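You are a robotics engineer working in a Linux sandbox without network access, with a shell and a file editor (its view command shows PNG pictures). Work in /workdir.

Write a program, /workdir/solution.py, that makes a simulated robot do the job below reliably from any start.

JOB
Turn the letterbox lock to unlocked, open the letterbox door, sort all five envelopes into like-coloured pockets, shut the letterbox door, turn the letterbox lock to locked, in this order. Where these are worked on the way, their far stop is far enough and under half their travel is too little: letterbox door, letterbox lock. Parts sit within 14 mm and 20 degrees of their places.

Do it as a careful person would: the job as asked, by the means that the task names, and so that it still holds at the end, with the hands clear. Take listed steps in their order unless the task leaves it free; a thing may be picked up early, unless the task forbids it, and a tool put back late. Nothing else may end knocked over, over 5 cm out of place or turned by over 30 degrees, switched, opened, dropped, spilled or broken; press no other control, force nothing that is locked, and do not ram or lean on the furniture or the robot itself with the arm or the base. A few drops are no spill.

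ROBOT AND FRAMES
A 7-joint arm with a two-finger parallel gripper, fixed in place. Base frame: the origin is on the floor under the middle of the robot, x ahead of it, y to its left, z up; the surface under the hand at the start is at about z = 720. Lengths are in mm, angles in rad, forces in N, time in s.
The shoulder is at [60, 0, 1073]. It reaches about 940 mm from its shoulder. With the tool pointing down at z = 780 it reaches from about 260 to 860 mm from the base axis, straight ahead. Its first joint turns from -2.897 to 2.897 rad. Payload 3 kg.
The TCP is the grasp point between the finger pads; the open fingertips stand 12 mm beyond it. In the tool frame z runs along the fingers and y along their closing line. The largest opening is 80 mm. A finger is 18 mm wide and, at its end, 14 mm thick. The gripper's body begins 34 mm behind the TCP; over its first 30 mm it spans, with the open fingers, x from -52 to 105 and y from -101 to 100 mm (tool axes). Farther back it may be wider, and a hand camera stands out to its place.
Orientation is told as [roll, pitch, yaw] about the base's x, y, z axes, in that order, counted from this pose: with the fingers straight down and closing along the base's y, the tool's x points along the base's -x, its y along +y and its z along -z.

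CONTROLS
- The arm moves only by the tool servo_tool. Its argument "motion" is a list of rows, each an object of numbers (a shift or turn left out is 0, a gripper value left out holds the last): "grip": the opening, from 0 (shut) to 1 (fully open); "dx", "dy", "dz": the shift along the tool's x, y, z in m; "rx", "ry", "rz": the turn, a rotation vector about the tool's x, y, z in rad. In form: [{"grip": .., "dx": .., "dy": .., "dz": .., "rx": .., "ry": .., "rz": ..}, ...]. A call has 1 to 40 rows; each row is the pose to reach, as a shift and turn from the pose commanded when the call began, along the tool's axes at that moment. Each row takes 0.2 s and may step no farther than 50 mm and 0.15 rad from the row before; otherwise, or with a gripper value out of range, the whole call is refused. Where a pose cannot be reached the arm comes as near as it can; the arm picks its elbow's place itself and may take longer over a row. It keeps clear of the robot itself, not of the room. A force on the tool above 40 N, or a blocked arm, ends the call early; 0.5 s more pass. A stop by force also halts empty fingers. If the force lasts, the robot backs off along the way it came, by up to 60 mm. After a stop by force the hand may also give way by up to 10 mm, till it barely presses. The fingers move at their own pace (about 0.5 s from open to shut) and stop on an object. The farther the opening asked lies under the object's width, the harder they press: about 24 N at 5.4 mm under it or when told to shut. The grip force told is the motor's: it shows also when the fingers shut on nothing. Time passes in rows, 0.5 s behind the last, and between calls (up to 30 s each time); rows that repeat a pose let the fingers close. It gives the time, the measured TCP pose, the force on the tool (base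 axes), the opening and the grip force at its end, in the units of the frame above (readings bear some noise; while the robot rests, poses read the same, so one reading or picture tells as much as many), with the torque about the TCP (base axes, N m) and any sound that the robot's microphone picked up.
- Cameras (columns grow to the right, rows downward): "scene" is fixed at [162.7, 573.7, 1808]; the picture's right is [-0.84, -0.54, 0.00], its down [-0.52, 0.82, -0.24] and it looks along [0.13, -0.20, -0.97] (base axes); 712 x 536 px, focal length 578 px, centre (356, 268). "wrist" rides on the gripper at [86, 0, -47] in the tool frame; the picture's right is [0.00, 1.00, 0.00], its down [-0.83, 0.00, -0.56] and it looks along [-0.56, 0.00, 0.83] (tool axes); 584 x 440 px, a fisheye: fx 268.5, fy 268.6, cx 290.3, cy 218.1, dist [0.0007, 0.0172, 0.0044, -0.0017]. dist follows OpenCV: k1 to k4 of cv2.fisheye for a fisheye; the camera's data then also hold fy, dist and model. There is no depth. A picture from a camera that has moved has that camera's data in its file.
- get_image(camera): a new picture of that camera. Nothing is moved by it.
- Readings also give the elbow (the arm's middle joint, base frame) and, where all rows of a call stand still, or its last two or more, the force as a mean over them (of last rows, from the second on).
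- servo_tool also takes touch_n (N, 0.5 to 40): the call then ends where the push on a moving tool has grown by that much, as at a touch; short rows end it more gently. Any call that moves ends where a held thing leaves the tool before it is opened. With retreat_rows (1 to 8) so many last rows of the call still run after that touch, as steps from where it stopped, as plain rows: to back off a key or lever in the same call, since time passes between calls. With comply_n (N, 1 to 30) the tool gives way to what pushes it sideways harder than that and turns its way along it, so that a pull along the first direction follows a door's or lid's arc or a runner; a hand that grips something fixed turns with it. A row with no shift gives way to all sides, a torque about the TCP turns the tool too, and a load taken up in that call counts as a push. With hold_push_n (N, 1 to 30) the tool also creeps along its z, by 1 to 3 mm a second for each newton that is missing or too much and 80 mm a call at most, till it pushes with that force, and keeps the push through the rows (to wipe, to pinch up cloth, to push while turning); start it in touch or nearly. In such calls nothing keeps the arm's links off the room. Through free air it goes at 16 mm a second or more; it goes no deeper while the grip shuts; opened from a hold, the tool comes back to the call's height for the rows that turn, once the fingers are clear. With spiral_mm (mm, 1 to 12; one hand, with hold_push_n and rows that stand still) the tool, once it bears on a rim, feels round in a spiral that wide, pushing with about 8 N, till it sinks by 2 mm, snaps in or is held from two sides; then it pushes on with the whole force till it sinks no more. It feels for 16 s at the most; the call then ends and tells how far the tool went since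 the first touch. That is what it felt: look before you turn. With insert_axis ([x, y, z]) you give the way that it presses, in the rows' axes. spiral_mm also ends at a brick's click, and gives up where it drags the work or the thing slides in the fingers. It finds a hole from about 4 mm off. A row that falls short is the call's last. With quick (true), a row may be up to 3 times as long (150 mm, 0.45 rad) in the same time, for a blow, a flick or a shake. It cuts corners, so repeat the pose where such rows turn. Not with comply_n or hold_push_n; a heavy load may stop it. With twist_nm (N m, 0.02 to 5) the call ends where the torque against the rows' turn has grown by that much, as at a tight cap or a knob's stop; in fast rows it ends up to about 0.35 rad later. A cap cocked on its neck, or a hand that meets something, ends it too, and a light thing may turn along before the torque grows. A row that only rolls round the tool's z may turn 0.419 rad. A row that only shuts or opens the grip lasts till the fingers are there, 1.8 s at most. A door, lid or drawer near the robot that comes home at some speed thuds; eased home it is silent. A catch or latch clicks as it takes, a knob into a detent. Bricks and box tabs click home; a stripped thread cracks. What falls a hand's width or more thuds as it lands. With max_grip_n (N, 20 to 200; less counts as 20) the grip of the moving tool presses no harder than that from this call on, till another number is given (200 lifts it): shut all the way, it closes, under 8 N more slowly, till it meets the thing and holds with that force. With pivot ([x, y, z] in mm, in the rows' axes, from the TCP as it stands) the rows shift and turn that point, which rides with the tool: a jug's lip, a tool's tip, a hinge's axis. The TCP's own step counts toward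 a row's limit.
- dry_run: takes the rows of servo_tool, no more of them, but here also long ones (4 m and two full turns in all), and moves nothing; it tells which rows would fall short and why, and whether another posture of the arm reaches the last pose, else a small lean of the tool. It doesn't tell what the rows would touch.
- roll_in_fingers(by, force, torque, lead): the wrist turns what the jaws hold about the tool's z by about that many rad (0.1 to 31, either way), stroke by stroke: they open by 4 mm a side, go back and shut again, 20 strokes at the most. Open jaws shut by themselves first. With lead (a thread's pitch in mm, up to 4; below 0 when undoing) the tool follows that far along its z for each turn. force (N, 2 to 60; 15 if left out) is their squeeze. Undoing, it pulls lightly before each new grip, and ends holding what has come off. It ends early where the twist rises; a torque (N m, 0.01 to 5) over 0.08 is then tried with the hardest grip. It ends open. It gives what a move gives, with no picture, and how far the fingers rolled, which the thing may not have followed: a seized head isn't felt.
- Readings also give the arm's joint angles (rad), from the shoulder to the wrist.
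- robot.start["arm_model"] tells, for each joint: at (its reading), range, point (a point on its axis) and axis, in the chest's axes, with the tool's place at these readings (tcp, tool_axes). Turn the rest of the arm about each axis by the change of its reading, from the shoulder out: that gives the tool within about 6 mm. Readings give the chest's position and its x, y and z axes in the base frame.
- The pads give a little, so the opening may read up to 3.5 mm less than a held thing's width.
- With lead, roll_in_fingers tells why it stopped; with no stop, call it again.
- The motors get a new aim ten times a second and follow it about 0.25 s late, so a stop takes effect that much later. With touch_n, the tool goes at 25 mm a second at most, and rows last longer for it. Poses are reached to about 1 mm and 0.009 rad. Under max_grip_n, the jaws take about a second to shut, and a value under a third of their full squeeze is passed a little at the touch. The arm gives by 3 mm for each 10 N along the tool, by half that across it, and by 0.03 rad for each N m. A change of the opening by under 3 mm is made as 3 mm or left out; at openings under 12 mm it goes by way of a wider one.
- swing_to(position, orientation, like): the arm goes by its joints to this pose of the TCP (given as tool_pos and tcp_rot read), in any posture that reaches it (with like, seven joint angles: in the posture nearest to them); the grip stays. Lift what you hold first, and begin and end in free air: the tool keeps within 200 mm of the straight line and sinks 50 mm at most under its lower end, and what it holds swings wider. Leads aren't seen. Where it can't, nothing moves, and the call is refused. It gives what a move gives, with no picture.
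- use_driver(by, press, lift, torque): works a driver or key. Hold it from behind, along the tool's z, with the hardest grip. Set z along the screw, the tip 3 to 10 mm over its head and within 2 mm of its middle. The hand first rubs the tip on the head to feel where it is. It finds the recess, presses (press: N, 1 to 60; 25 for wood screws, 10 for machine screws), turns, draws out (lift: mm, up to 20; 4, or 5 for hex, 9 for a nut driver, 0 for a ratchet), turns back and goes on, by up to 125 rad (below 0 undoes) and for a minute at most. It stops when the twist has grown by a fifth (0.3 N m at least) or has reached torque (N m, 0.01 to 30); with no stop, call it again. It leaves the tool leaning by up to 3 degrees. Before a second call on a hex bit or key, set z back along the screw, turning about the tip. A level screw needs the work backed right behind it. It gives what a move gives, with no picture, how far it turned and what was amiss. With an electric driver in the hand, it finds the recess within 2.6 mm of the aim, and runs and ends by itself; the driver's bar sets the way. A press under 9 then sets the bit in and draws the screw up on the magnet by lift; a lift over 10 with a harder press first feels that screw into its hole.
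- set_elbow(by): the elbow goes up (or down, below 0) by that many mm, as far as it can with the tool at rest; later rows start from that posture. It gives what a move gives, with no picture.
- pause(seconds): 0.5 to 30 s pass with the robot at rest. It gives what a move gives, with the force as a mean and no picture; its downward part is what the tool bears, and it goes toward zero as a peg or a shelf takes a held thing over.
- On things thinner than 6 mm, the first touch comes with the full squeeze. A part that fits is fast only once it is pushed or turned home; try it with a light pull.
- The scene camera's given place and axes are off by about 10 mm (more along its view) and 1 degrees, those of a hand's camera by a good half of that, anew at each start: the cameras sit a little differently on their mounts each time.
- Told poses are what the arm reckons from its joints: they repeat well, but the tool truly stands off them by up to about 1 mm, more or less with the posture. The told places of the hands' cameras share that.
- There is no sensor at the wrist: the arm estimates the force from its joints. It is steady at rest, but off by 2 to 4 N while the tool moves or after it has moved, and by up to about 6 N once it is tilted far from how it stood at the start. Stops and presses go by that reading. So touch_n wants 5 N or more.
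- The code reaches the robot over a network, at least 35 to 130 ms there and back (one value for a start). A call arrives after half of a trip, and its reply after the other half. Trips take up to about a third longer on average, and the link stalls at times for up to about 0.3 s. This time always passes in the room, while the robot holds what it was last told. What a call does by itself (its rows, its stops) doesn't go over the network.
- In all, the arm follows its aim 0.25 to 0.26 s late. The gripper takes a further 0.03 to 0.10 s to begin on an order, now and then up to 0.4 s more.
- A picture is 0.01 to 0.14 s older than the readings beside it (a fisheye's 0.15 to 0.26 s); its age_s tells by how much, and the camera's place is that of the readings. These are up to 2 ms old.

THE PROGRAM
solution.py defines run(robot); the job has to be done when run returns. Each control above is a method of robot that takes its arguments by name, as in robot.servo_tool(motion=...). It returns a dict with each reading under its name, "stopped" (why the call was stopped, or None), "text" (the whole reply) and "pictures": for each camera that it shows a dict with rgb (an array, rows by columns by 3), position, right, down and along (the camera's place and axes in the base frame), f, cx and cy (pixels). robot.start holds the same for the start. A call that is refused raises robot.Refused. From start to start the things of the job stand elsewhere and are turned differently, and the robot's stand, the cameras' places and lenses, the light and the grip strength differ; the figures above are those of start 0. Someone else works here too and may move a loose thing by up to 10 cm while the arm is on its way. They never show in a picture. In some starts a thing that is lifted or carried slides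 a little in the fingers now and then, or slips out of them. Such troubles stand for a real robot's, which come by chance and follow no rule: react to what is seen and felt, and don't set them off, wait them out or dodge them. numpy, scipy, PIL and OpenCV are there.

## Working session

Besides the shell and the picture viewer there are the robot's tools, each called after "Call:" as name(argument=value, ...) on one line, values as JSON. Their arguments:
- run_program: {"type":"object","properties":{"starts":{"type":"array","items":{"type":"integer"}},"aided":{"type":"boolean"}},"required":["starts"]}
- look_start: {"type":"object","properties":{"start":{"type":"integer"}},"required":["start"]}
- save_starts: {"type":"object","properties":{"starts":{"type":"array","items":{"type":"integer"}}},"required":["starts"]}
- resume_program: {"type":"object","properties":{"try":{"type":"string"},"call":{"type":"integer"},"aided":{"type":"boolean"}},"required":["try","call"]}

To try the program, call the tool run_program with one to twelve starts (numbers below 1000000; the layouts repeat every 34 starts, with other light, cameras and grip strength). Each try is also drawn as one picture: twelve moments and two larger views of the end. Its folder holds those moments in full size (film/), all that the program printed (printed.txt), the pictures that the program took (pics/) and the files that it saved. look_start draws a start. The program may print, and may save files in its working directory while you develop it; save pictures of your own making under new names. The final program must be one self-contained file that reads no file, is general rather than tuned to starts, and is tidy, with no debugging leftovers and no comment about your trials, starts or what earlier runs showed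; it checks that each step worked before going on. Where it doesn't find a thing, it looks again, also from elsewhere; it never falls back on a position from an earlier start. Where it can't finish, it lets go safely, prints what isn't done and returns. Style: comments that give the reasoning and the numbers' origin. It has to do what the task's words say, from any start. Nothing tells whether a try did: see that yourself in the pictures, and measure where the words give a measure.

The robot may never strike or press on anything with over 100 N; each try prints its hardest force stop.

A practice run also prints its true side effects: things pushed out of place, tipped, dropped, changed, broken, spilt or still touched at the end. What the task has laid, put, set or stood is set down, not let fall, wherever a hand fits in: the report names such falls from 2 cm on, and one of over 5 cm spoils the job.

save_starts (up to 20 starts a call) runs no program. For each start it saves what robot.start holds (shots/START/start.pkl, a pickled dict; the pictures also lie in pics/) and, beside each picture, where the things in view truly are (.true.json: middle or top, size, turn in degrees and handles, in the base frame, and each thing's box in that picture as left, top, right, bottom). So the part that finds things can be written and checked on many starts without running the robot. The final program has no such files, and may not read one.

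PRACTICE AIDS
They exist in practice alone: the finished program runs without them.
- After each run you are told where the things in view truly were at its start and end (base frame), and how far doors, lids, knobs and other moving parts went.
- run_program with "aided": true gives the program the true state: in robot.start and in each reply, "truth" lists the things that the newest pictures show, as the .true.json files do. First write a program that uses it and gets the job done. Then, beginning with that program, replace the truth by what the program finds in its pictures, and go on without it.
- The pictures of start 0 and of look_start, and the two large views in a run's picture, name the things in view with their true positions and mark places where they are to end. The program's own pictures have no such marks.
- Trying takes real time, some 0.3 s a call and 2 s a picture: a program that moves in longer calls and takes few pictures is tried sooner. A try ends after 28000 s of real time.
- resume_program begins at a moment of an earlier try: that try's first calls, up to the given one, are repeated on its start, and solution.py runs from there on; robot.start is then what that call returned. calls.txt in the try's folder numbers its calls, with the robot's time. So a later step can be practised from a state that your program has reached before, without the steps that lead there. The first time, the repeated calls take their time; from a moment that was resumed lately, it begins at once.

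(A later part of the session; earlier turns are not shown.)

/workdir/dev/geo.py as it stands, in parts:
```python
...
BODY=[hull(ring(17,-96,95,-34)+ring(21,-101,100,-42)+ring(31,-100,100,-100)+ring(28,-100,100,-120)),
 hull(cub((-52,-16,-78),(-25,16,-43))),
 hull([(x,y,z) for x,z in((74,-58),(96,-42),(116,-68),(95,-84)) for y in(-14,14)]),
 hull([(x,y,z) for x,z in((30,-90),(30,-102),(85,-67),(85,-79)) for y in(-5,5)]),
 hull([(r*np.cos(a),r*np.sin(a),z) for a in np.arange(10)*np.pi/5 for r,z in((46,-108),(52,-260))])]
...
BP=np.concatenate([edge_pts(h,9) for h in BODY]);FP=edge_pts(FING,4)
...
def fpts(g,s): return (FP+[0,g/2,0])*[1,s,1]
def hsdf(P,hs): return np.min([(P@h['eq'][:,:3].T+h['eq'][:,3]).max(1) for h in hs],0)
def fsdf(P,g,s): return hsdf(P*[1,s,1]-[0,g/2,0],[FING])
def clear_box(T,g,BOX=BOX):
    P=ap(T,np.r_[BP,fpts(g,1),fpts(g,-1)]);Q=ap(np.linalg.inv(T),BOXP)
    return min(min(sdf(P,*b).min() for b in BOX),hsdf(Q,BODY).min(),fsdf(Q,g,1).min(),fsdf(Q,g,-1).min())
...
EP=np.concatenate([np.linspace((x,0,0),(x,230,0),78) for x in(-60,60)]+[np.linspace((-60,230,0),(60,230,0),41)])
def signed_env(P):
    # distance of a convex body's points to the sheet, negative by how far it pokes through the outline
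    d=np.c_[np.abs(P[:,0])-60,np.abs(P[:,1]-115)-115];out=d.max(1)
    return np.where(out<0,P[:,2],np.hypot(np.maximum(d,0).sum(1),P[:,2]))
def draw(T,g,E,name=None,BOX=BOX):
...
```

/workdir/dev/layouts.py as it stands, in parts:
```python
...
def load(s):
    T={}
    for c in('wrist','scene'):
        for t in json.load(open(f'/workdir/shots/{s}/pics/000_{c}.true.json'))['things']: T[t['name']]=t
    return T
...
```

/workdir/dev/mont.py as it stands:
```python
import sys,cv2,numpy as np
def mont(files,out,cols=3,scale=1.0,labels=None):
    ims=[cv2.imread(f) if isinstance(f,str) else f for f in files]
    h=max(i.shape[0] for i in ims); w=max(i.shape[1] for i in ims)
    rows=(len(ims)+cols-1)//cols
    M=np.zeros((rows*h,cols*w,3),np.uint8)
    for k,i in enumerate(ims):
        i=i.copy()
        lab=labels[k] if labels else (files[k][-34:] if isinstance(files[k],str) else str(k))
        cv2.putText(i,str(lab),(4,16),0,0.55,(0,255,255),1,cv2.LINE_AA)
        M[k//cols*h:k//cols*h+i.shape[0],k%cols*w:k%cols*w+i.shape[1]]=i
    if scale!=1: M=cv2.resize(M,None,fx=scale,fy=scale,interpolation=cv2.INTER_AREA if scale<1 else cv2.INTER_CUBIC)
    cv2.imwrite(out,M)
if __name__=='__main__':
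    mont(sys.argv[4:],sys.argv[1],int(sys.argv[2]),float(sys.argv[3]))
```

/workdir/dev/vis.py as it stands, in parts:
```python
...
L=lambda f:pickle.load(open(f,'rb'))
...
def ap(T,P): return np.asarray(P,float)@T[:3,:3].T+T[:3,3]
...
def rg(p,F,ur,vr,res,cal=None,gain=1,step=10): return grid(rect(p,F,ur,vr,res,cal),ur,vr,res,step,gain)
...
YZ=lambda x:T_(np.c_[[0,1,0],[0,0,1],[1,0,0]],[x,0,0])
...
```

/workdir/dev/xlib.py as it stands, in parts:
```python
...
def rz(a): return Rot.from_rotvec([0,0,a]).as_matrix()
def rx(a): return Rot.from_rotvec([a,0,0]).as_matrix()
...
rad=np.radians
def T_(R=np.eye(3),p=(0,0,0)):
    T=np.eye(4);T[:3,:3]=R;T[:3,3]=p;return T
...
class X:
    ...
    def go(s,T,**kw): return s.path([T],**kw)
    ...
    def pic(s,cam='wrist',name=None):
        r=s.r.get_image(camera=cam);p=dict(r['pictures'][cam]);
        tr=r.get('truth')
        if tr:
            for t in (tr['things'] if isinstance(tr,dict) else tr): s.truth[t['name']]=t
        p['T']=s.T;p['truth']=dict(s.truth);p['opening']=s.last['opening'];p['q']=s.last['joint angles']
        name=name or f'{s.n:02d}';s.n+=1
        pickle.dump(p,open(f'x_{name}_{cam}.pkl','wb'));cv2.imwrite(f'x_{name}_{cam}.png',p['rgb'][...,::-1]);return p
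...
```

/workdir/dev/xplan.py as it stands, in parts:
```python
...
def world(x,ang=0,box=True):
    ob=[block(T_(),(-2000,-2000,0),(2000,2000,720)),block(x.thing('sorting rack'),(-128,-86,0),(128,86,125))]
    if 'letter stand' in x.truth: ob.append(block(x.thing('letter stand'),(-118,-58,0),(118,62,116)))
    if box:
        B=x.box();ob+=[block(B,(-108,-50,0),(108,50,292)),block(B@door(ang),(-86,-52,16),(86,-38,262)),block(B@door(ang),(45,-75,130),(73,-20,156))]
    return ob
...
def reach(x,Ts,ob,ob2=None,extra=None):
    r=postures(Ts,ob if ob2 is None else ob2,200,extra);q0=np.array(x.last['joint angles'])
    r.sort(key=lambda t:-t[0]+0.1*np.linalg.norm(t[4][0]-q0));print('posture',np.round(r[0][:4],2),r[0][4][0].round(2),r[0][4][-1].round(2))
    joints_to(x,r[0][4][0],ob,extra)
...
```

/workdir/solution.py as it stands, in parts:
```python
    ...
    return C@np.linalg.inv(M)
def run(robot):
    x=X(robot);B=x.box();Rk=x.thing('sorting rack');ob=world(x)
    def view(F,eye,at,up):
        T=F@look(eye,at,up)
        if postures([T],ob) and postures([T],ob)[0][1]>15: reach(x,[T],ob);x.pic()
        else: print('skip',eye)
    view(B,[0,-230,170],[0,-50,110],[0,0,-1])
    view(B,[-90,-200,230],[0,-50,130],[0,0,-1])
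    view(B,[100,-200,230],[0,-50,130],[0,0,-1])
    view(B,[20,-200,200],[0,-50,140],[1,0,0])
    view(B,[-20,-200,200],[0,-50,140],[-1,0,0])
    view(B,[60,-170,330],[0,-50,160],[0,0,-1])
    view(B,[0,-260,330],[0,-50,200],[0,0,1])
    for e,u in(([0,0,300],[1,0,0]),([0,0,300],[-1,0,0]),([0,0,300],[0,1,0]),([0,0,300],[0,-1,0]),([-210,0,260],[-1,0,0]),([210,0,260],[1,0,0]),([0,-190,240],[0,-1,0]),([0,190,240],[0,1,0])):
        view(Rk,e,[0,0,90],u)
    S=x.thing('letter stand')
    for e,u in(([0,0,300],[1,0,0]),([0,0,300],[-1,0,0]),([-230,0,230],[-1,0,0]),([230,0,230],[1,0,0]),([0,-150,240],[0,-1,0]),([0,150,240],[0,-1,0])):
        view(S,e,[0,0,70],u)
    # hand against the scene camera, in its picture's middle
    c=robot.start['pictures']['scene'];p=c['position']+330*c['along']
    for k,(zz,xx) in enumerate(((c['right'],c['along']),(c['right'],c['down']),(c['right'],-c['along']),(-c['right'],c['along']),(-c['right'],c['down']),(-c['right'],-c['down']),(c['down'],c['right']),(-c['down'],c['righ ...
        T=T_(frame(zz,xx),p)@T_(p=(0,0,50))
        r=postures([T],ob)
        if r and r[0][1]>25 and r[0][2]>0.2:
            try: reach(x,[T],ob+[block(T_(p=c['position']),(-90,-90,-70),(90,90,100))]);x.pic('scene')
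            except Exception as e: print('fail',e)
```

```bash
cd /workdir && cat > dev/s3.py <<'E'
exec(open('/workdir/dev/geo.py').read())
from scipy.optimize import minimize
import sys
def envY(psi,xr,yr=-33,al=None):
    p=rad(psi);w=np.array([np.cos(p),-np.sin(p),0]);b=np.array([np.sin(p),np.cos(p),0]);R=np.array([xr,yr,4.]);Lf=R-120*w
    s=(46-Lf[1])/b[1]/230 if al is None else -np.sin(rad(al))
    u=b*s+np.array([0,0,np.sqrt(1-s*s)]);return T_(np.c_[w,u,np.cross(w,u)],R-60*w)
def toolR(yaw,pitch,roll): return rz(yaw)@rx(-pitch)@np.c_[[0,0,-1],[-1,0,0],[0,1,0]]@rz(roll)
LINE=np.linspace((60,0,0),(60,230,0),154)
def pose(v,sB,E):
    R=toolR(*v[:3]);g=np.clip(v[5],0,80);tip=ap(E,[60+14,v[3],-v[4]]);T=T_(R,tip-R@[0,sB*(g/2+7),12]);line=ap(E,LINE)
    for i in range(5):
        d=fsdf(ap(np.linalg.inv(T),line),g,sB).min();T[:3,3]-=E[:3,0]*np.clip(d,-10,10)
    return T,g
def ev(v,sB,E):
    T,g=pose(v,sB,E);Ei=np.linalg.inv(E)@T;Q=ap(np.linalg.inv(Ei),EP)
    ce=min(signed_env(ap(Ei,BP)).min(),hsdf(Q,BODY).min());cA=min(signed_env(ap(Ei,fpts(g,-sB))).min(),fsdf(Q,g,-sB).min())
    P=ap(Ei,fpts(g,sB));ov=np.minimum(60-P[:,0],-P[:,2]*2).max()
    T2=T_(p=E[:3,0]*3)@T
    return min(clear_box(T,g),clear_box(T2,g)),ce,cA,ov
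def cost(v,sB,E,c=5):
    cb,ce,cA,ov=ev(v,sB,E)
    return -min(ov,12)+2*max(0,c-cb)+2*max(0,c-ce)+2*max(0,3-cA)+100*max(0,rad(25)-v[1])+max(0,v[5]-80)+max(0,30-v[5])+max(0,80-v[3])*.3+max(0,v[3]-215)-0.1*min(cb,12)
if __name__=='__main__':
  rng=np.random.default_rng(0);ims=[]
  for psi,xr in eval(sys.argv[1]):
    E=envY(psi,xr);res=[]
    for sB in(1,-1):
        c=[np.array([rng.uniform(-.3,.9),rng.uniform(.4,1),rng.uniform(-3.14,3.14),rng.uniform(80,200),rng.uniform(5,20),80]) for _ in range(400)]
        c.sort(key=lambda v:cost(v,sB,E))
        for v in c[:4]:
            sc=np.array([.1,.1,.2,15,3,-8])
            r=minimize(cost,v,args=(sB,E),method='Nelder-Mead',options=dict(maxfev=500,initial_simplex=np.r_[[v],v+np.diag(sc)]));res.append((r.fun,sB,r.x))
    res.sort(key=lambda t:t[0])
    for f,sB,v in res[:4]: print(psi,xr,sB,round(f,1),np.degrees(v[:3]).round(),v[3:].round(),np.round(ev(v,sB,E),1),flush=True)
    f,sB,v=res[0];ims.append(draw(*pose(v,sB,E),E))
  cv2.imwrite(sys.argv[2],np.hstack(ims))
E
cd dev && export OMP_NUM_THREADS=1 && (python3 s3.py "[(0,36),(0,18),(15,58),(15,45)]" m1.png > o1.txt & python3 s3.py "[(22,68),(22,55),(30,68),(30,55)]" m2.png > o2.txt; wait; cat o1.txt o2.txt)
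```

```text
0 36 -1 -1.5 [  -2.   47. -103.] [97. 11. 76.] [12.   6.7 22.2  0.3]
0 36 -1 -1.4 [  -1.   40. -100.] [121.  15.  77.] [12.   9.5 15.4  0.2]
0 36 1 -1.4 [-17.  46. 104.] [128.  16.  73.] [10.   5.   6.9  0.4]
0 36 -1 -1.3 [ -4.  41. -99.] [125.  17.  68.] [12.   5.  11.7  0.1]
0 18 1 -2.9 [ 12.  38. 107.] [120.  20.  78.] [5.  9.2 6.3 2.4]
0 18 1 -2.4 [ 10.  35. 106.] [104.  18.  67.] [ 5.3 11.2  3.   1.9]
0 18 1 -1.9 [  9.  31. 104.] [116.  13.  72.] [ 6.5 21.7  3.   1.2]
0 18 -1 -1.8 [-10.  45. -62.] [133.  13.  80.] [12.  15.7  8.4  0.6]
15 58 1 -1.3 [-26.  30.  28.] [100.   3.  69.] [ 9.1 21.2 53.9  0.4]
15 58 -1 -1.3 [ -35.   42. -103.] [127.   1.  73.] [11.8  5.9 27.2  0.1]
15 58 1 1.5 [51. 32. 88.] [210.  20.  74.] [-1.7 22.6 21.4 14.3]
15 58 1 1.6 [54. 26. 92.] [206.  17.  78.] [-1.7 25.2 16.9 12.3]
15 45 -1 -2.6 [ -2.  28. -95.] [111.  19.  75.] [ 5.  12.2 13.2  2.1]
15 45 1 -2.0 [-2. 25. 88.] [117.  11.  69.] [ 5.  21.8  7.8  1.5]
15 45 -1 -2.0 [ -0.  28. -96.] [112.   9.  78.] [ 6.4 21.8 13.8  1.3]
15 45 -1 -1.7 [ -18.   25. -144.] [82.  7. 80.] [12.  27.1 55.6  0.5]
22 68 1 -0.9 [-17.  35.  24.] [102.  -4.  70.] [ 6.1 32.1 54.4  0.3]
22 68 -1 -0.8 [ -30.   34. -158.] [131.  -5.  58.] [ 7.8 23.6 45.7 -0. ]
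22 68 1 1.3 [54. 32. 93.] [199.  19.  77.] [-1.6 15.1 18.  18.6]
22 68 -1 1.5 [ 57.  30. -87.] [176.  16.  78.] [-1.7  8.4 20.  15.4]
22 55 -1 -1.3 [ -16.   27. -144.] [118.   2.  66.] [ 8.4 28.8 48.   0.5]
22 55 1 -1.2 [-15.  31.  77.] [104.   2.  72.] [ 9.3 20.3 23.   0.3]
22 55 -1 -1.2 [ -27.   30. -116.] [115.   7.  72.] [ 7.6 14.9 30.1  0.5]
22 55 -1 -1.2 [ -16.   34. -101.] [104.   4.  67.] [ 9.4 14.4 21.7  0.3]
30 68 -1 -0.8 [ -14.   27. -162.] [106.  -3.  46.] [ 5.  34.4 42.5  0.3]
30 68 1 -0.4 [-9. 25.  9.] [91. -2. 64.] [ 6.3 34.1 64.8 -0.2]
30 68 1 -0.4 [-8. 29. 10.] [105.  -3.  69.] [ 6.2 33.9 68.3 -0.2]
30 68 -1 -0.4 [  -3.   39. -165.] [96. -4. 57.] [ 5.4 29.  52.9 -0.1]
30 55 1 -3.6 [-12.  25.  85.] [114.  15.  72.] [ 5.  12.  11.9  3.1]
30 55 -1 -3.6 [  -8.   29. -105.] [108.  17.  76.] [ 5.   8.5 24.3  3.1]
30 55 -1 -3.2 [  -4.   28. -103.] [122.  11.  76.] [ 5.  14.  22.2  2.7]
30 55 -1 -1.9 [  -2.   33. -125.] [98. 11. 79.] [ 5.  10.7 42.2  1.4]
```

```bash
cd /workdir && cat > dev/s4.py <<'E'
src=open('/workdir/dev/s3.py').read().split("if __name__")[0];exec(src)
def hook(v,E):
    z=E[:3,:3].T@toolR(*v[:3])[:,2];return np.degrees(np.arctan2(-z[0],-z[2]))
def depth(v,sB,E):
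    # how much finger is left beyond the contact
    T,g=pose(v,sB,E);q=ap(np.linalg.inv(T)@E,np.linspace((60,0,0),(60,230,0),461));d=fsdf(q,g,sB);c=q[d.argmin()];return c
def cost(v,sB,E,c=5):
    cb,ce,cA,ov=ev(v,sB,E);k=depth(v,sB,E)
    return -hook(v,E)+8*max(0,c-cb)+8*max(0,c-ce)+8*max(0,4-cA)+300*max(0,rad(25)-v[1])+max(0,v[5]-80)+max(0,30-v[5])+max(0,80-v[3])+max(0,v[3]-215)+8*max(0,k[2]-6)
if __name__=='__main__':
  rng=np.random.default_rng(0);ims=[]
  for psi,xr in eval(sys.argv[1]):
    E=envY(psi,xr);res=[]
    for sB in(1,-1):
        c=[np.array([rng.uniform(-.6,.3),rng.uniform(.4,1),sB*rng.uniform(0,3.14),rng.uniform(80,170),rng.uniform(5,20),80]) for _ in range(300)]
        c.sort(key=lambda v:cost(v,sB,E))
        for v in c[:3]:
            sc=np.array([.1,.1,.2,15,3,-8])
            r=minimize(cost,v,args=(sB,E),method='Nelder-Mead',options=dict(maxfev=600,initial_simplex=np.r_[[v],v+np.diag(sc)]));res.append((r.fun,sB,r.x))
    res.sort(key=lambda t:t[0])
    for f,sB,v in res[:4]: print(psi,xr,sB,'hook',round(hook(v,E)),round(f,1),np.degrees(v[:3]).round(),v[3:].round(),np.round(ev(v,sB,E),1),depth(v,sB,E).round(),flush=True)
    f,sB,v=res[0];ims.append(draw(*pose(v,sB,E),E))
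  cv2.imwrite(sys.argv[2],np.hstack(ims))
E
cd dev && export OMP_NUM_THREADS=1 && (python3 s4.py "[(0,68),(0,60),(0,52),(0,44)]" m1.png > o1.txt & python3 s4.py "[(12,60),(20,68),(20,58),(28,66)]" m2.png > o2.txt; wait; cat o1.txt o2.txt)
```

```text
0 68 -1 hook -15 14.7 [-17.  29. -96.] [164.   2.  69.] [ 5.  24.8  7.4 -0.7] [ -9. -51.   6.]
0 68 -1 hook -16 15.6 [-19.  38. -99.] [143.   0.  76.] [ 5.  20.6 19.8 -0.6] [ -9. -54.   6.]
0 68 1 hook -16 16.3 [-19.  32.  84.] [119.   1.  78.] [ 5.  27.  11.9 -0.8] [ 9. 55.  6.]
0 68 1 hook -16 16.5 [-20.  36.  80.] [107.   0.  67.] [ 5.  21.5 14.8 -0.7] [ 9. 49.  6.]
0 60 1 hook -8 7.8 [-9. 30. 84.] [106.   3.  68.] [ 5.  29.5  7.8 -0.4] [ 9. 50.  6.]
0 60 1 hook -9 8.9 [-12.  47.  79.] [80.  0. 73.] [ 5.  14.5 26.6 -0.5] [ 9. 52.  6.]
0 60 -1 hook -9 9.2 [ -12.   48. -101.] [94. -0. 77.] [ 5.  14.  29.  -0.5] [ -9. -54.   6.]
0 60 -1 hook -9 9.3 [-11.  40. -98.] [149.   3.  80.] [ 5.  19.3 20.  -0.3] [ -9. -57.   3.]
0 52 1 hook -2 1.8 [-2. 41. 80.] [83.  4. 70.] [ 5.  18.6 18.9  0.2] [ 9. 51.  5.]
0 52 -1 hook -2 2.1 [ -2.  27. -95.] [127.   6.  64.] [ 5.  31.   5.8  0. ] [ -9. -48.   4.]
0 52 -1 hook -2 2.2 [ -3.  34. -97.] [113.   4.  60.] [ 5.  24.2 10.6 -0.2] [ -9. -46.   6.]
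0 52 -1 hook -2 2.3 [ -3.  25. -95.] [110.  12.  51.] [ 5.  27.   4.4 -0.2] [ -9. -44.  -1.]
0 44 -1 hook 5 -4.8 [  6.  42. -99.] [82.  4. 79.] [ 5.  18.8 23.7 -0.1] [ -9. -55.   6.]
0 44 -1 hook 5 -4.5 [  5.  25. -95.] [120.   7.  76.] [ 5.  34.3  9.4  0.1] [ -9. -54.   5.]
0 44 -1 hook 4 -4.1 [  4.  25. -95.] [128.   6.  79.] [ 5.  35.   9.6  0.1] [ -9. -56.   6.]
0 44 1 hook 1 -0.6 [ 1. 38. 89.] [92.  3. 78.] [ 5.  23.3 18.9 -0.1] [ 9. 55.  6.]
12 60 -1 hook -2 2.2 [ -15.   37. -108.] [88.  3. 75.] [ 5.  17.1 23.9 -0.1] [ -9. -53.   6.]
12 60 -1 hook -2 2.3 [ -14.   25. -140.] [82.  6. 69.] [ 5.2 28.8 45.6 -0.1] [ -9. -50.   6.]
12 60 1 hook -3 2.7 [-15.  35.  78.] [93.  3. 76.] [ 5.  19.2 22.4 -0.1] [ 9. 54.  6.]
12 60 1 hook -7 7.0 [-20.  26.  84.] [142.   6.  77.] [ 5.  26.   9.2 -0.2] [ 9. 55.  3.]
20 68 -1 hook 5 10.5 [ -14.   27. -173.] [99.  4. 70.] [ 3.  32.2 76.1 -0.1] [  9. -51.   6.]
20 68 1 hook -4 17.5 [-24.  25.   6.] [104.   7.  76.] [ 3.3 28.2 83.3 -0.5] [ 9. 54.  6.]
20 68 -1 hook -17 19.8 [ -39.   31. -101.] [151.   0.  71.] [ 4.7 15.8 20.6  0. ] [ -9. -52.   5.]
20 68 1 hook -2 24.9 [-22.  25.   9.] [110.   7.  72.] [ 2.2 28.6 75.6 -0.8] [ 9. 52.  6.]
20 58 1 hook 9 -8.6 [-10.  34.  71.] [95.  6. 78.] [ 5.  16.8 26.4  0.3] [ 9. 55.  5.]
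20 58 -1 hook 9 -8.6 [ -11.   30. -104.] [104.   5.  80.] [ 5.  21.  22.2  0.3] [ -9. -56.   6.]
20 58 1 hook 8 -8.2 [-11.  35.  74.] [94.  5. 79.] [ 5.  16.3 28.1  0.3] [ 9. 55.  6.]
20 58 1 hook 6 -6.0 [-14.  25.  33.] [110.   8.  70.] [ 5.  27.2 53.3  0. ] [ 9. 51.  6.]
28 66 -1 hook 21 -9.4 [  -6.   30. -174.] [82.  4. 79.] [ 3.5 29.  89.3  0.1] [  9. -55.   6.]
28 66 -1 hook 23 -9.0 [  -4.   34. -178.] [80.  5. 75.] [ 3.3 27.1 89.5  0.3] [  9. -54.   6.]
28 66 -1 hook 17 -7.7 [  -9.   44. -167.] [93.  0. 59.] [ 3.9 23.3 61.5 -0.2] [  9. -46.   6.]
28 66 1 hook 20 -3.8 [-7. 25.  2.] [101.   6.  70.] [ 3.  31.3 85.6  0.2] [-9. 51.  6.]
```

```bash
cd /workdir
cat > dev/g1.py <<'E'
src=open('/workdir/dev/s3.py').read().split("if __name__")[0];exec(src)
W=[]
def add(tag,T,g=80,E=None):
    W.append((tag,T.round(4).tolist(),g));print(tag,round(clear_box(T,g),1))
P=lambda yaw,xr,al=None,pitch=35,s=110,dep=5:pose([rad(yaw),rad(pitch),rad(-97),s,dep,80],-1,envY(0,xr,al=al))[0]
A=T_(p=(3,0,0))@P(-21,68,dep=3)
add('pre',A@T_(p=(0,0,-110)));add('pre2',A@T_(p=(0,0,-30)));add('in',A)
add('push',P(-17,66));add('push',P(-11,60));add('push',P(-4,53))
for al,xr in((-17,52),(-14,51),(-10,50),(-5,48),(0,46),(4,45),(8,45)):
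    add(f'drag{al}',P(-3,xr,al,pitch=35-(al+20)*.3))
open('/workdir/dev/e6.py','w').write('W='+repr(W)+'''
def run(robot):
    x=X(robot);B=T_(rz(rad(-118)),[711,258,720]);x.box=lambda:B
    x.thing=lambda n:{'sorting rack':T_(rz(rad(162)),[697,-77,720]),'letter stand':T_(rz(rad(-66)),[419,-88,720])}[n];x.truth['letter stand']=1
    def st():
        e=x.truth['brown envelope'];b=x.truth['letterbox'];print('    env',((np.array(e['centre'])-B[:3,3])@B[:3,:3]).round(1),e['yaw'],e['tilt'],e['foot_top_z'],'box',b['centre'],b['yaw'])
    Ts=[B@np.array(w[1]) for w in W]
    reach(x,Ts,world(x,112),world(x,box=False));x.pic();st()
    for (tag,_,g),T in zip(W[1:],Ts[1:]):
        x.go(T,step=5 if tag!='pre2' else 25,turn=0.04,tag=tag,grip=g);x.pic();st()
''')
E
cd dev && python3 g1.py && cd .. && cat dev/xlib.py dev/kin.py dev/xplan.py dev/e6.py > solution.py
```

```text
pre 29.1
pre2 10.4
in 5.3
push 7.1
push 7.6
push 7.3
drag-17 7.4
drag-14 10.9
drag-10 13.3
drag-5 12.6
drag0 10.3
drag4 7.9
drag8 5.1
```

Call:
resume_program(try="runs/007_start32", call=45, aided=true)

```text
start 32: the program ran to its end; ended at 72 s after 27 calls; force stops 0; side effects: none; picture: runs/009_start32/film.png
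truly, at the start (base frame, mm): letterbox door middle [677.0, 274.0, 858.0], turned to 0.0 degrees (shut 0.0, open 112.0); sorting rack middle [697.0, -77.0, 776.0], turned 162.0 degrees; brown envelope middle [721.0, 246.0, 832.0], turned 156.0 degrees; red envelope middle [437.0, -80.0, 781.0], turned -66.0 degrees; purple envelope middle [379.0, -106.0, 781.0], turned -66.0 degrees; orange envelope middle [466.0, -67.0, 781.0], turned -66.0 degrees; teal envelope middle [408.0, -93.0, 781.0], turned -66.0 degrees; black key middle [645.0, 224.0, 863.0], turned -24.0 degrees; letterbox middle [717.0, 256.0, 866.0], turned -114.0 degrees
truly, at the end (base frame, mm): letterbox lock middle [612.0, 462.0, 855.0], turned to 81.7 degrees (shut 0.0, open 90.0); letterbox door middle [656.0, 420.0, 858.0], turned to 112.0 degrees (shut 0.0, open 112.0); sorting rack middle [697.0, -77.0, 776.0], turned 162.0 degrees; brown envelope middle [721.0, 261.0, 832.0], turned 152.0 degrees; red envelope middle [437.0, -80.0, 781.0], turned -66.0 degrees; purple envelope middle [379.0, -106.0, 781.0], turned -66.0 degrees; orange envelope middle [466.0, -67.0, 781.0], turned -66.0 degrees; teal envelope middle [408.0, -93.0, 781.0], turned -66.0 degrees; letterbox middle [711.0, 258.0, 866.0], turned -118.0 degrees; letter stand middle [419.0, -88.0, 738.0], turned -66.0 degrees
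truly, parts that move: letterbox door turns from 0 (shut) to 112 (open) degrees: 0 at the start, 0 to 112 on the way, 112 at the end; letterbox lock turns from 0 (shut) to 90 (open) degrees: 81.7 at the start, 81.7 to 81.7 on the way, 81.7 at the end
.447, 0.328] stop None 
    env [  8.3   7.8 112. ] 152.0 70 [724.0, 940.0] box [711.0, 258.0, 866.0] -118.0
push t 61.0 p [653.4, 206.9, 793.9] F [3.4, -2.1, 0.0] M [0.27, 0.25, 0.02] op 80.0 0.0 q [1.386, 1.075, -0.951, 2.007, -0.463, 0.358, 0.326] stop None 
    env [  7.    8.2 112. ] 152.0 70 [724.0, 940.0] box [711.0, 258.0, 866.0] -118.0
push t 62.3 p [654.4, 209.7, 794.1] F [2.5, -1.5, 0.9] M [0.24, 0.39, 0.0] op 80.0 0.0 q [1.41, 1.1, -0.99, 2.044, -0.515, 0.232, 0.326] stop None 
    env [  0.2   8.1 112. ] 152.0 70 [724.0, 940.0] box [711.0, 258.0, 866.0] -118.0
push t 63.9 p [655.7, 212.1, 793.4] F [2.4, -1.4, 0.1] M [0.24, 0.25, -0.07] op 80.0 0.1 q [1.44, 1.154, -1.044, 2.079, -0.565, 0.075, 0.335] stop None 
    env [ -6.5   7.9 112. ] 152.0 70 [724.0, 940.0] box [711.0, 258.0, 866.0] -118.0
drag-17 t 65.1 p [651.4, 215.0, 795.9] F [2.5, -2.6, 0.5] M [0.27, 0.29, 0.07] op 80.0 0.0 q [1.471, 1.173, -1.065, 2.098, -0.569, 0.054, 0.351] stop None 
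    env [ -7.3   7.4 112. ] 152.0 70 [724.0, 940.0] box [711.0, 258.0, 866.0] -118.0
drag-14 t 66.3 p [647.9, 217.8, 796.9] F [4.8, -2.5, 0.5] M [0.35, 0.43, -0.13] op 80.0 0.0 q [1.496, 1.185, -1.075, 2.105, -0.565, 0.063, 0.363] stop None 
    env [ -7.3   7.4 112. ] 152.0 70 [724.0, 940.0] box [711.0, 258.0, 866.0] -118.0
drag-10 t 67.4 p [641.9, 221.6, 797.8] F [5.1, -1.8, 1.2] M [0.35, 0.41, -0.13] op 80.0 0.1 q [1.534, 1.206, -1.089, 2.117, -0.559, 0.072, 0.384] stop None 
    env [ -7.3   7.4 112. ] 152.0 70 [724.0, 940.0] box [711.0, 258.0, 866.0] -118.0
drag-5 t 68.6 p [635.7, 227.4, 798.2] F [4.8, -3.1, -0.2] M [0.25, 0.33, 0.02] op 80.0 0.0 q [1.571, 1.227, -1.098, 2.126, -0.552, 0.087, 0.405] stop None 
    env [ -7.3   7.4 112. ] 152.0 70 [724.0, 940.0] box [711.0, 258.0, 866.0] -118.0
drag0 t 69.8 p [628.7, 233.0, 798.7] F [3.9, -3.3, 0.2] M [0.18, 0.27, 0.04] op 80.0 0.0 q [1.609, 1.246, -1.107, 2.136, -0.545, 0.103, 0.428] stop None 
    env [ -7.3   7.4 112. ] 152.0 70 [724.0, 940.0] box [711.0, 258.0, 866.0] -118.0
drag4 t 70.9 p [622.7, 237.4, 798.2] F [4.8, -2.8, -0.2] M [0.22, 0.23, -0.04] op 80.0 0.0 q [1.642, 1.265, -1.114, 2.145, -0.536, 0.115, 0.45] stop None 
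    env [ -7.3   7.4 112. ] 152.0 70 [724.0, 940.0] box [711.0, 258.0, 866.0] -118.0
drag8 t 72.1 p [616.7, 239.9, 796.9] F [4.5, -3.3, 0.8] M [0.2, 0.4, 0.01] op 80.0 0.0 q [1.667, 1.279, -1.115, 2.154, -0.532, 0.129, 0.463] stop None 
    env [ -7.3   7.4 112. ] 152.0 70 [724.0, 940.0] box [711.0, 258.0, 866.0] -118.0
```

```bash
cd /workdir && python3 dev/mont.py dev/m2.png 4 0.8 runs/009_start32/x_0{1,2,5,6,7,8,9}_wrist.png runs/009_start32/x_12_wrist.png; cat runs/009_start32/calls.txt | tail -30
```

```text
43 51.6 s swing_to
44 52.8 s swing_to
45 52.9 s get_image
46 54.7 s swing_to
47 56.2 s swing_to
48 56.4 s get_image
49 57.8 s servo_tool
50 58.0 s get_image
51 59.8 s servo_tool
52 59.9 s get_image
53 61.0 s servo_tool
54 61.1 s get_image
55 62.3 s servo_tool
56 62.5 s get_image
57 63.9 s servo_tool
58 64.1 s get_image
59 65.1 s servo_tool
60 65.2 s get_image
61 66.3 s servo_tool
62 66.4 s get_image
63 67.4 s servo_tool
64 67.6 s get_image
65 68.6 s servo_tool
66 68.7 s get_image
67 69.8 s servo_tool
68 69.9 s get_image
69 70.9 s servo_tool
70 71.1 s get_image
71 72.1 s servo_tool
72 72.2 s get_image
```

View /workdir/dev/m2.png

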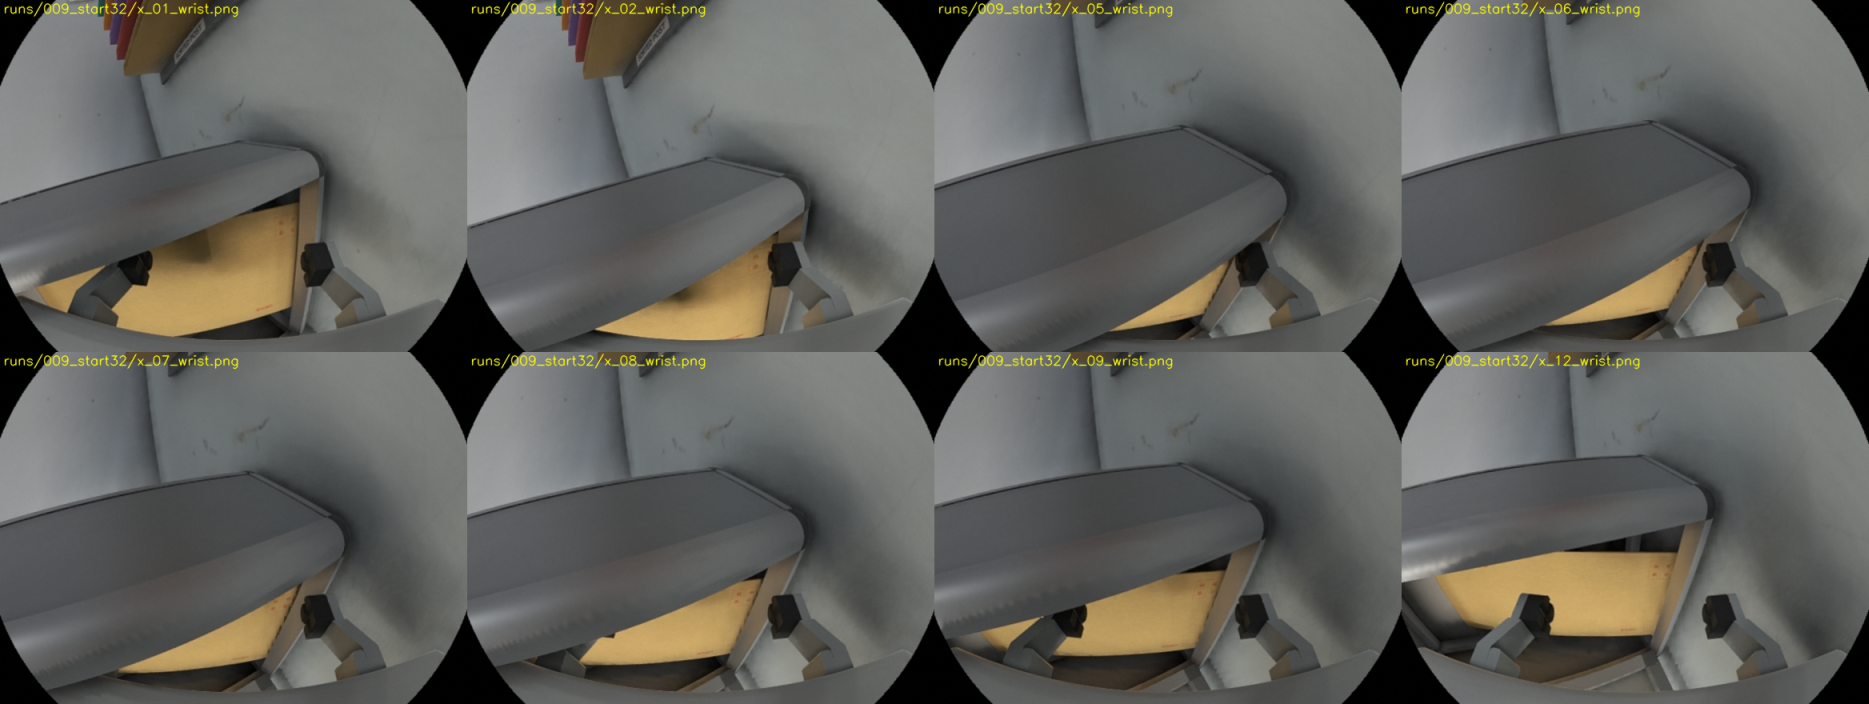

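```bash
cd /workdir && cat > dev/gen.py <<'E'
src=open('/workdir/dev/s3.py').read().split("if __name__")[0];exec(src)
W=[]
def add(tag,T,g=80,step=5):
    W.append((tag,T.round(4).tolist(),g,step));print(tag,round(clear_box(T,g),1))
def write(plan=True,pics=False):
    body='W='+repr(W)+f'''
def run(robot):
    x=X(robot);B=T_(rz(rad(-118)),[711,258,720]);x.box=lambda:B
    x.thing=lambda n:{{'sorting rack':T_(rz(rad(162)),[697,-77,720]),'letter stand':T_(rz(rad(-66)),[419,-88,720])}}[n];x.truth['letter stand']=1
    x.show=lambda tag='':0
    def st(tag):
        e=x.truth['brown envelope'];b=x.truth.get('letterbox',dict(centre=0,yaw=0));print(tag,'env',((np.array(e['centre'])-B[:3,3])@B[:3,:3]).round(1),e['yaw'],e['tilt'],e['foot_top_z'],'box',b['centre'],b['yaw'],'op',x.last['opening'],'t',x.last['time_s'])
    Ts=[B@np.array(w[1]) for w in W]
    if {plan}: reach(x,Ts,world(x,112),world(x,box=False))
    for (tag,_,g,step),T in zip(W,Ts):
        x.go(T,step=step,turn=step*0.008,tag=tag,grip=g)
        if {pics}: x.pic()
        st(tag)
    x.pic();x.pic('scene');st('end')
'''
    open('/workdir/solution.py','w').write(''.join(open(f'/workdir/dev/{n}.py').read() for n in('xlib','kin','xplan'))+body)
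E
cat > dev/g1.py <<'E'
exec(open('/workdir/dev/gen.py').read())
P=lambda yaw,xr,al=None,pitch=35,s=110,dep=5:pose([rad(yaw),rad(pitch),rad(-97),s,dep,80],-1,envY(0,xr,al=al))[0]
A=P(-3,52,dep=9)
add('deep',T_(p=(2,0,0))@A)
for k in range(0,9): add(f'drag{k}',T_(p=(-4*k,-2.5*k,0.9*k))@A,step=2)
write(False)
E
cd dev && python3 g1.py
```

```text
deep 5.3
drag0 6.2
drag1 6.9
drag2 7.5
drag3 7.4
drag4 9.4
drag5 11.9
drag6 14.4
drag7 16.8
drag8 19.3
```

Call:
resume_program(try="runs/009_start32", call=58, aided=true)

```text
start 32: the program ran to its end; ended at 76 s after 12 calls; force stops 0; side effects: none; picture: runs/010_start32/film.png
truly, at the start (base frame, mm): letterbox door middle [677.0, 274.0, 858.0], turned to 0.0 degrees (shut 0.0, open 112.0); sorting rack middle [697.0, -77.0, 776.0], turned 162.0 degrees; brown envelope middle [721.0, 246.0, 832.0], turned 156.0 degrees; red envelope middle [437.0, -80.0, 781.0], turned -66.0 degrees; purple envelope middle [379.0, -106.0, 781.0], turned -66.0 degrees; orange envelope middle [466.0, -67.0, 781.0], turned -66.0 degrees; teal envelope middle [408.0, -93.0, 781.0], turned -66.0 degrees; black key middle [645.0, 224.0, 863.0], turned -24.0 degrees; letterbox middle [717.0, 256.0, 866.0], turned -114.0 degrees
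truly, at the end (base frame, mm): letterbox lock middle [612.0, 462.0, 855.0], turned to 81.7 degrees (shut 0.0, open 90.0); letterbox door middle [656.0, 420.0, 858.0], turned to 112.0 degrees (shut 0.0, open 112.0); sorting rack middle [697.0, -77.0, 776.0], turned 162.0 degrees; brown envelope middle [729.0, 275.0, 832.0], turned 152.0 degrees; red envelope middle [437.0, -80.0, 781.0], turned -66.0 degrees; purple envelope middle [379.0, -106.0, 781.0], turned -66.0 degrees; orange envelope middle [466.0, -67.0, 781.0], turned -66.0 degrees; teal envelope middle [408.0, -93.0, 781.0], turned -66.0 degrees; letterbox middle [711.0, 258.0, 866.0], turned -118.0 degrees; letter stand middle [419.0, -88.0, 738.0], turned -66.0 degrees
truly, parts that move: letterbox door turns from 0 (shut) to 112 (open) degrees: 0 at the start, 0 to 112 on the way, 112 at the end; letterbox lock turns from 0 (shut) to 90 (open) degrees: 81.7 at the start, 81.7 to 81.7 on the way, 81.7 at the end
deep env [ -6.5   7.9 112. ] 152.0 70 [724.0, 940.0] box [711.0, 258.0, 866.0] -118.0 op 80.0 t 64.9
drag0 env [ -7.8   8.3 112. ] 152.0 70 [724.0, 940.0] box [711.0, 258.0, 866.0] -118.0 op 80.0 t 65.7
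drag1 env [-10.9   7.8 112. ] 152.0 70 [724.0, 940.0] box [711.0, 258.0, 866.0] -118.0 op 80.0 t 67.0
drag2 env [-15.4   7.7 112. ] 152.0 70 [724.0, 940.0] box [711.0, 258.0, 866.0] -118.0 op 80.0 t 68.2
drag3 env [-19.   8. 112.] 152.0 70 [724.0, 940.0] box [711.0, 258.0, 866.0] -118.0 op 80.0 t 69.4
drag4 env [-22.1   7.5 112. ] 152.0 70 [724.0, 940.0] box [711.0, 258.0, 866.0] -118.0 op 80.0 t 70.6
drag5 env [-23.5   7.9 112. ] 152.0 70 [724.0, 940.0] box [711.0, 258.0, 866.0] -118.0 op 80.0 t 71.8
drag6 env [-23.5   7.9 112. ] 152.0 70 [724.0, 940.0] box [711.0, 258.0, 866.0] -118.0 op 80.0 t 73.1
drag7 env [-23.5   7.9 112. ] 152.0 70 [724.0, 940.0] box [711.0, 258.0, 866.0] -118.0 op 80.0 t 74.3
drag8 env [-23.5   7.9 112. ] 152.0 70 [724.0, 940.0] box [711.0, 258.0, 866.0] -118.0 op 80.0 t 75.5
end env [-23.5   7.9 112. ] 152.0 70 [724.0, 940.0] box [711.0, 258.0, 866.0] -118.0 op 80.0 t 75.5
```

```bash
cd /workdir && cat > dev/g1.py <<'E'
exec(open('/workdir/dev/gen.py').read())
exec(open('/workdir/dev/s4.py').read().split("if __name__")[0].split('\n',1)[1])
E=envY(0,36.5)
best=[]
for yaw in(-6,-3,0,3,6,9):
  for pitch in(25,30,35,40):
    for roll in(-85,-80,-75,-70):
      for s in(110,130,150,170):
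        v=[rad(yaw),rad(pitch),rad(roll),s,10,80];e=ev(v,-1,E);k=depth(v,-1,E)
        if min(e[:3])>3.5 and k[1]>-42: best.append((round(hook(v,E)),s,yaw,pitch,roll,np.round(e,1),k.round()))
for s in(110,130,150,170):
    for b in sorted([b for b in best if b[1]==s],key=lambda t:-t[0])[:3]: print(b)
E
cd dev && python3 g1.py
```

```text
Traceback (most recent call last):
  File "/workdir/dev/g1.py", line 2, in <module>
    exec(open('/workdir/dev/s4.py').read().split("if __name__")[0].split('\n',1)[1])
         ~~~~~~~~~~~~~~~~~~~~~~~~~~~~~~~~~~~~~~~~~~~~~~~~~~~~~~~~~~~~~~~~~~~~~~~^^^
IndexError: list index out of range
```

```bash
cd /workdir && cat >> dev/gen.py <<'E'
def hook(v,E):
    z=E[:3,:3].T@toolR(*v[:3])[:,2];return np.degrees(np.arctan2(-z[0],-z[2]))
def depth(v,sB,E):
    T,g=pose(v,sB,E);q=ap(np.linalg.inv(T)@E,np.linspace((60,0,0),(60,230,0),461));d=fsdf(q,g,sB);c=q[d.argmin()];return c
E
cd dev && sed -i 2d g1.py && python3 g1.py
```

```text
(3, 110, 3, 35, -85, array([ 4.4, 20.4, 10.6,  0. ]), array([ -9., -40.,   4.]))
(2, 110, 3, 40, -85, array([ 4.6, 15.4, 16.3, -0. ]), array([ -9., -40.,   4.]))
(0, 110, 0, 35, -85, array([ 5.8, 19.8, 10.2, -0. ]), array([ -9., -40.,   3.]))
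(3, 130, 3, 30, -85, array([ 4. , 25.5,  4.8,  0.1]), array([ -9., -40.,   3.]))
(3, 130, 3, 35, -85, array([ 4.4, 20.2, 10.4,  0. ]), array([ -9., -40.,   4.]))
(2, 130, 3, 40, -85, array([ 5.3, 15.1, 16. ,  0.1]), array([ -9., -40.,   4.]))
(3, 150, 3, 30, -85, array([ 3.9, 25.4,  4.8,  0.1]), array([ -9., -40.,   3.]))
(3, 150, 3, 35, -85, array([ 4.6, 20. , 10.9,  0.1]), array([ -9., -40.,   4.]))
(2, 150, 3, 40, -85, array([ 5.8, 14.8, 15.6,  0. ]), array([ -9., -40.,   4.]))
(3, 170, 3, 30, -85, array([ 3.9, 26.2,  5. ,  0. ]), array([ -9., -40.,   3.]))
```

```bash
cd /workdir && cat > dev/g1.py <<'E'
exec(open('/workdir/dev/gen.py').read())
A=pose([rad(1),rad(38),rad(-84),160,11,80],-1,envY(0,36.5))[0]
add('pre',T_(p=(3,0,0))@A@T_(p=(0,0,-40)));add('deep',T_(p=(3,0,0))@A)
for k in range(0,7): add(f'drag{k}',T_(p=(-3*k,-3*k,1.1*k))@A,step=2)
write(False)
E
cd dev && python3 g1.py
```

```text
pre -6.1
deep 1.4
drag0 1.4
drag1 0.3
drag2 -0.8
drag3 -1.9
drag4 -1.7
drag5 -1.0
drag6 -0.4
```

Call:
resume_program(try="runs/010_start32", call=68, aided=true)

```text
start 32: the program ran to its end; ended at 90 s after 11 calls; force stops 0; side effects: letter is still touched; picture: runs/011_start32/film.png
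truly, at the start (base frame, mm): letterbox door middle [677.0, 274.0, 858.0], turned to 0.0 degrees (shut 0.0, open 112.0); sorting rack middle [697.0, -77.0, 776.0], turned 162.0 degrees; brown envelope middle [721.0, 246.0, 832.0], turned 156.0 degrees; red envelope middle [437.0, -80.0, 781.0], turned -66.0 degrees; purple envelope middle [379.0, -106.0, 781.0], turned -66.0 degrees; orange envelope middle [466.0, -67.0, 781.0], turned -66.0 degrees; teal envelope middle [408.0, -93.0, 781.0], turned -66.0 degrees; black key middle [645.0, 224.0, 863.0], turned -24.0 degrees; letterbox middle [717.0, 256.0, 866.0], turned -114.0 degrees
truly, at the end (base frame, mm): letterbox lock middle [609.0, 463.0, 855.0], turned to 81.7 degrees (shut 0.0, open 90.0); letterbox door middle [655.0, 423.0, 858.0], turned to 112.0 degrees (shut 0.0, open 112.0); sorting rack middle [697.0, -77.0, 776.0], turned 162.0 degrees; brown envelope middle [728.0, 292.0, 835.0], turned 155.0 degrees; red envelope middle [437.0, -80.0, 781.0], turned -66.0 degrees; purple envelope middle [379.0, -106.0, 781.0], turned -66.0 degrees; orange envelope middle [466.0, -67.0, 781.0], turned -66.0 degrees; teal envelope middle [408.0, -93.0, 781.0], turned -66.0 degrees; letterbox middle [716.0, 263.0, 866.0], turned -116.0 degrees; letter stand middle [419.0, -88.0, 738.0], turned -66.0 degrees
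truly, parts that move: letterbox door turns from 0 (shut) to 112 (open) degrees: 0 at the start, 0 to 112 on the way, 112 at the end; letterbox lock turns from 0 (shut) to 90 (open) degrees: 81.7 at the start, 81.7 to 81.7 on the way, 81.7 at the end
pre env [-23.5   7.9 112. ] 152.0 70 [724.0, 940.0] box [711.0, 258.0, 866.0] -118.0 op 80.0 t 78.9
deep env [-23.5   7.9 112. ] 152.0 70 [724.0, 940.0] box [711.0, 258.0, 866.0] -118.0 op 80.0 t 81.3
drag0 env [-23.5   7.9 112. ] 152.0 70 [724.0, 940.0] box [711.0, 258.0, 866.0] -118.0 op 80.0 t 82.4
drag1 env [-26.6   7.4 112. ] 152.0 70 [724.0, 940.0] box [711.0, 258.0, 866.0] -118.0 op 80.0 t 83.6
drag2 env [-29.3   8.2 112. ] 152.0 70 [724.0, 940.0] box [711.0, 258.0, 866.0] -118.0 op 80.0 t 84.8
drag3 env [-31.5   8.2 112. ] 152.0 70 [724.0, 940.0] box [711.0, 258.0, 866.0] -118.0 op 80.0 t 86.0
drag4 env [-32.8   6.3 113. ] 153.0 72 [723.0, 942.0] box [712.0, 259.0, 866.0] -117.0 op 80.0 t 87.2
drag5 env [-35.4   2.7 114. ] 154.0 73 [724.0, 944.0] box [714.0, 261.0, 866.0] -116.0 op 80.0 t 88.5
drag6 env [-3.85e+01 -1.00e-01  1.15e+02] 155.0 73 [725.0, 946.0] box [716.0, 263.0, 866.0] -116.0 op 80.0 t 89.7
end env [-38.  -1. 115.] 155.0 73 [725.0, 946.0] box [716.0, 263.0, 866.0] -116.0 op 80.0 t 89.7
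```

```bash
cd /workdir && cat > dev/t5.py <<'E'
exec(open('/workdir/dev/vis.py').read())
cal=np.load('/workdir/dev/cal32.npy')
p=L('/workdir/runs/009_start32/x_01_wrist.pkl');T=p['T']
a=cv2.resize(np.clip(p['rgb'][270:440,380:520,::-1]*1.8,0,255).astype(np.uint8),None,fx=5,fy=5,interpolation=cv2.INTER_CUBIC)
b=rg(p,T@YZ(9),(20,80),(-50,22),0.085,cal,gain=1.8,step=5)
p=L('/workdir/runs/007_start32/x_02_wrist.pkl');T=p['T']
c=rg(p,T@YZ(9),(-80,-20),(-50,22),0.085,cal,gain=1.8,step=5)
mont([a,b,c],'/workdir/dev/m1.png',3)
E
cd dev && python3 t5.py
```

```text
(no output)
```

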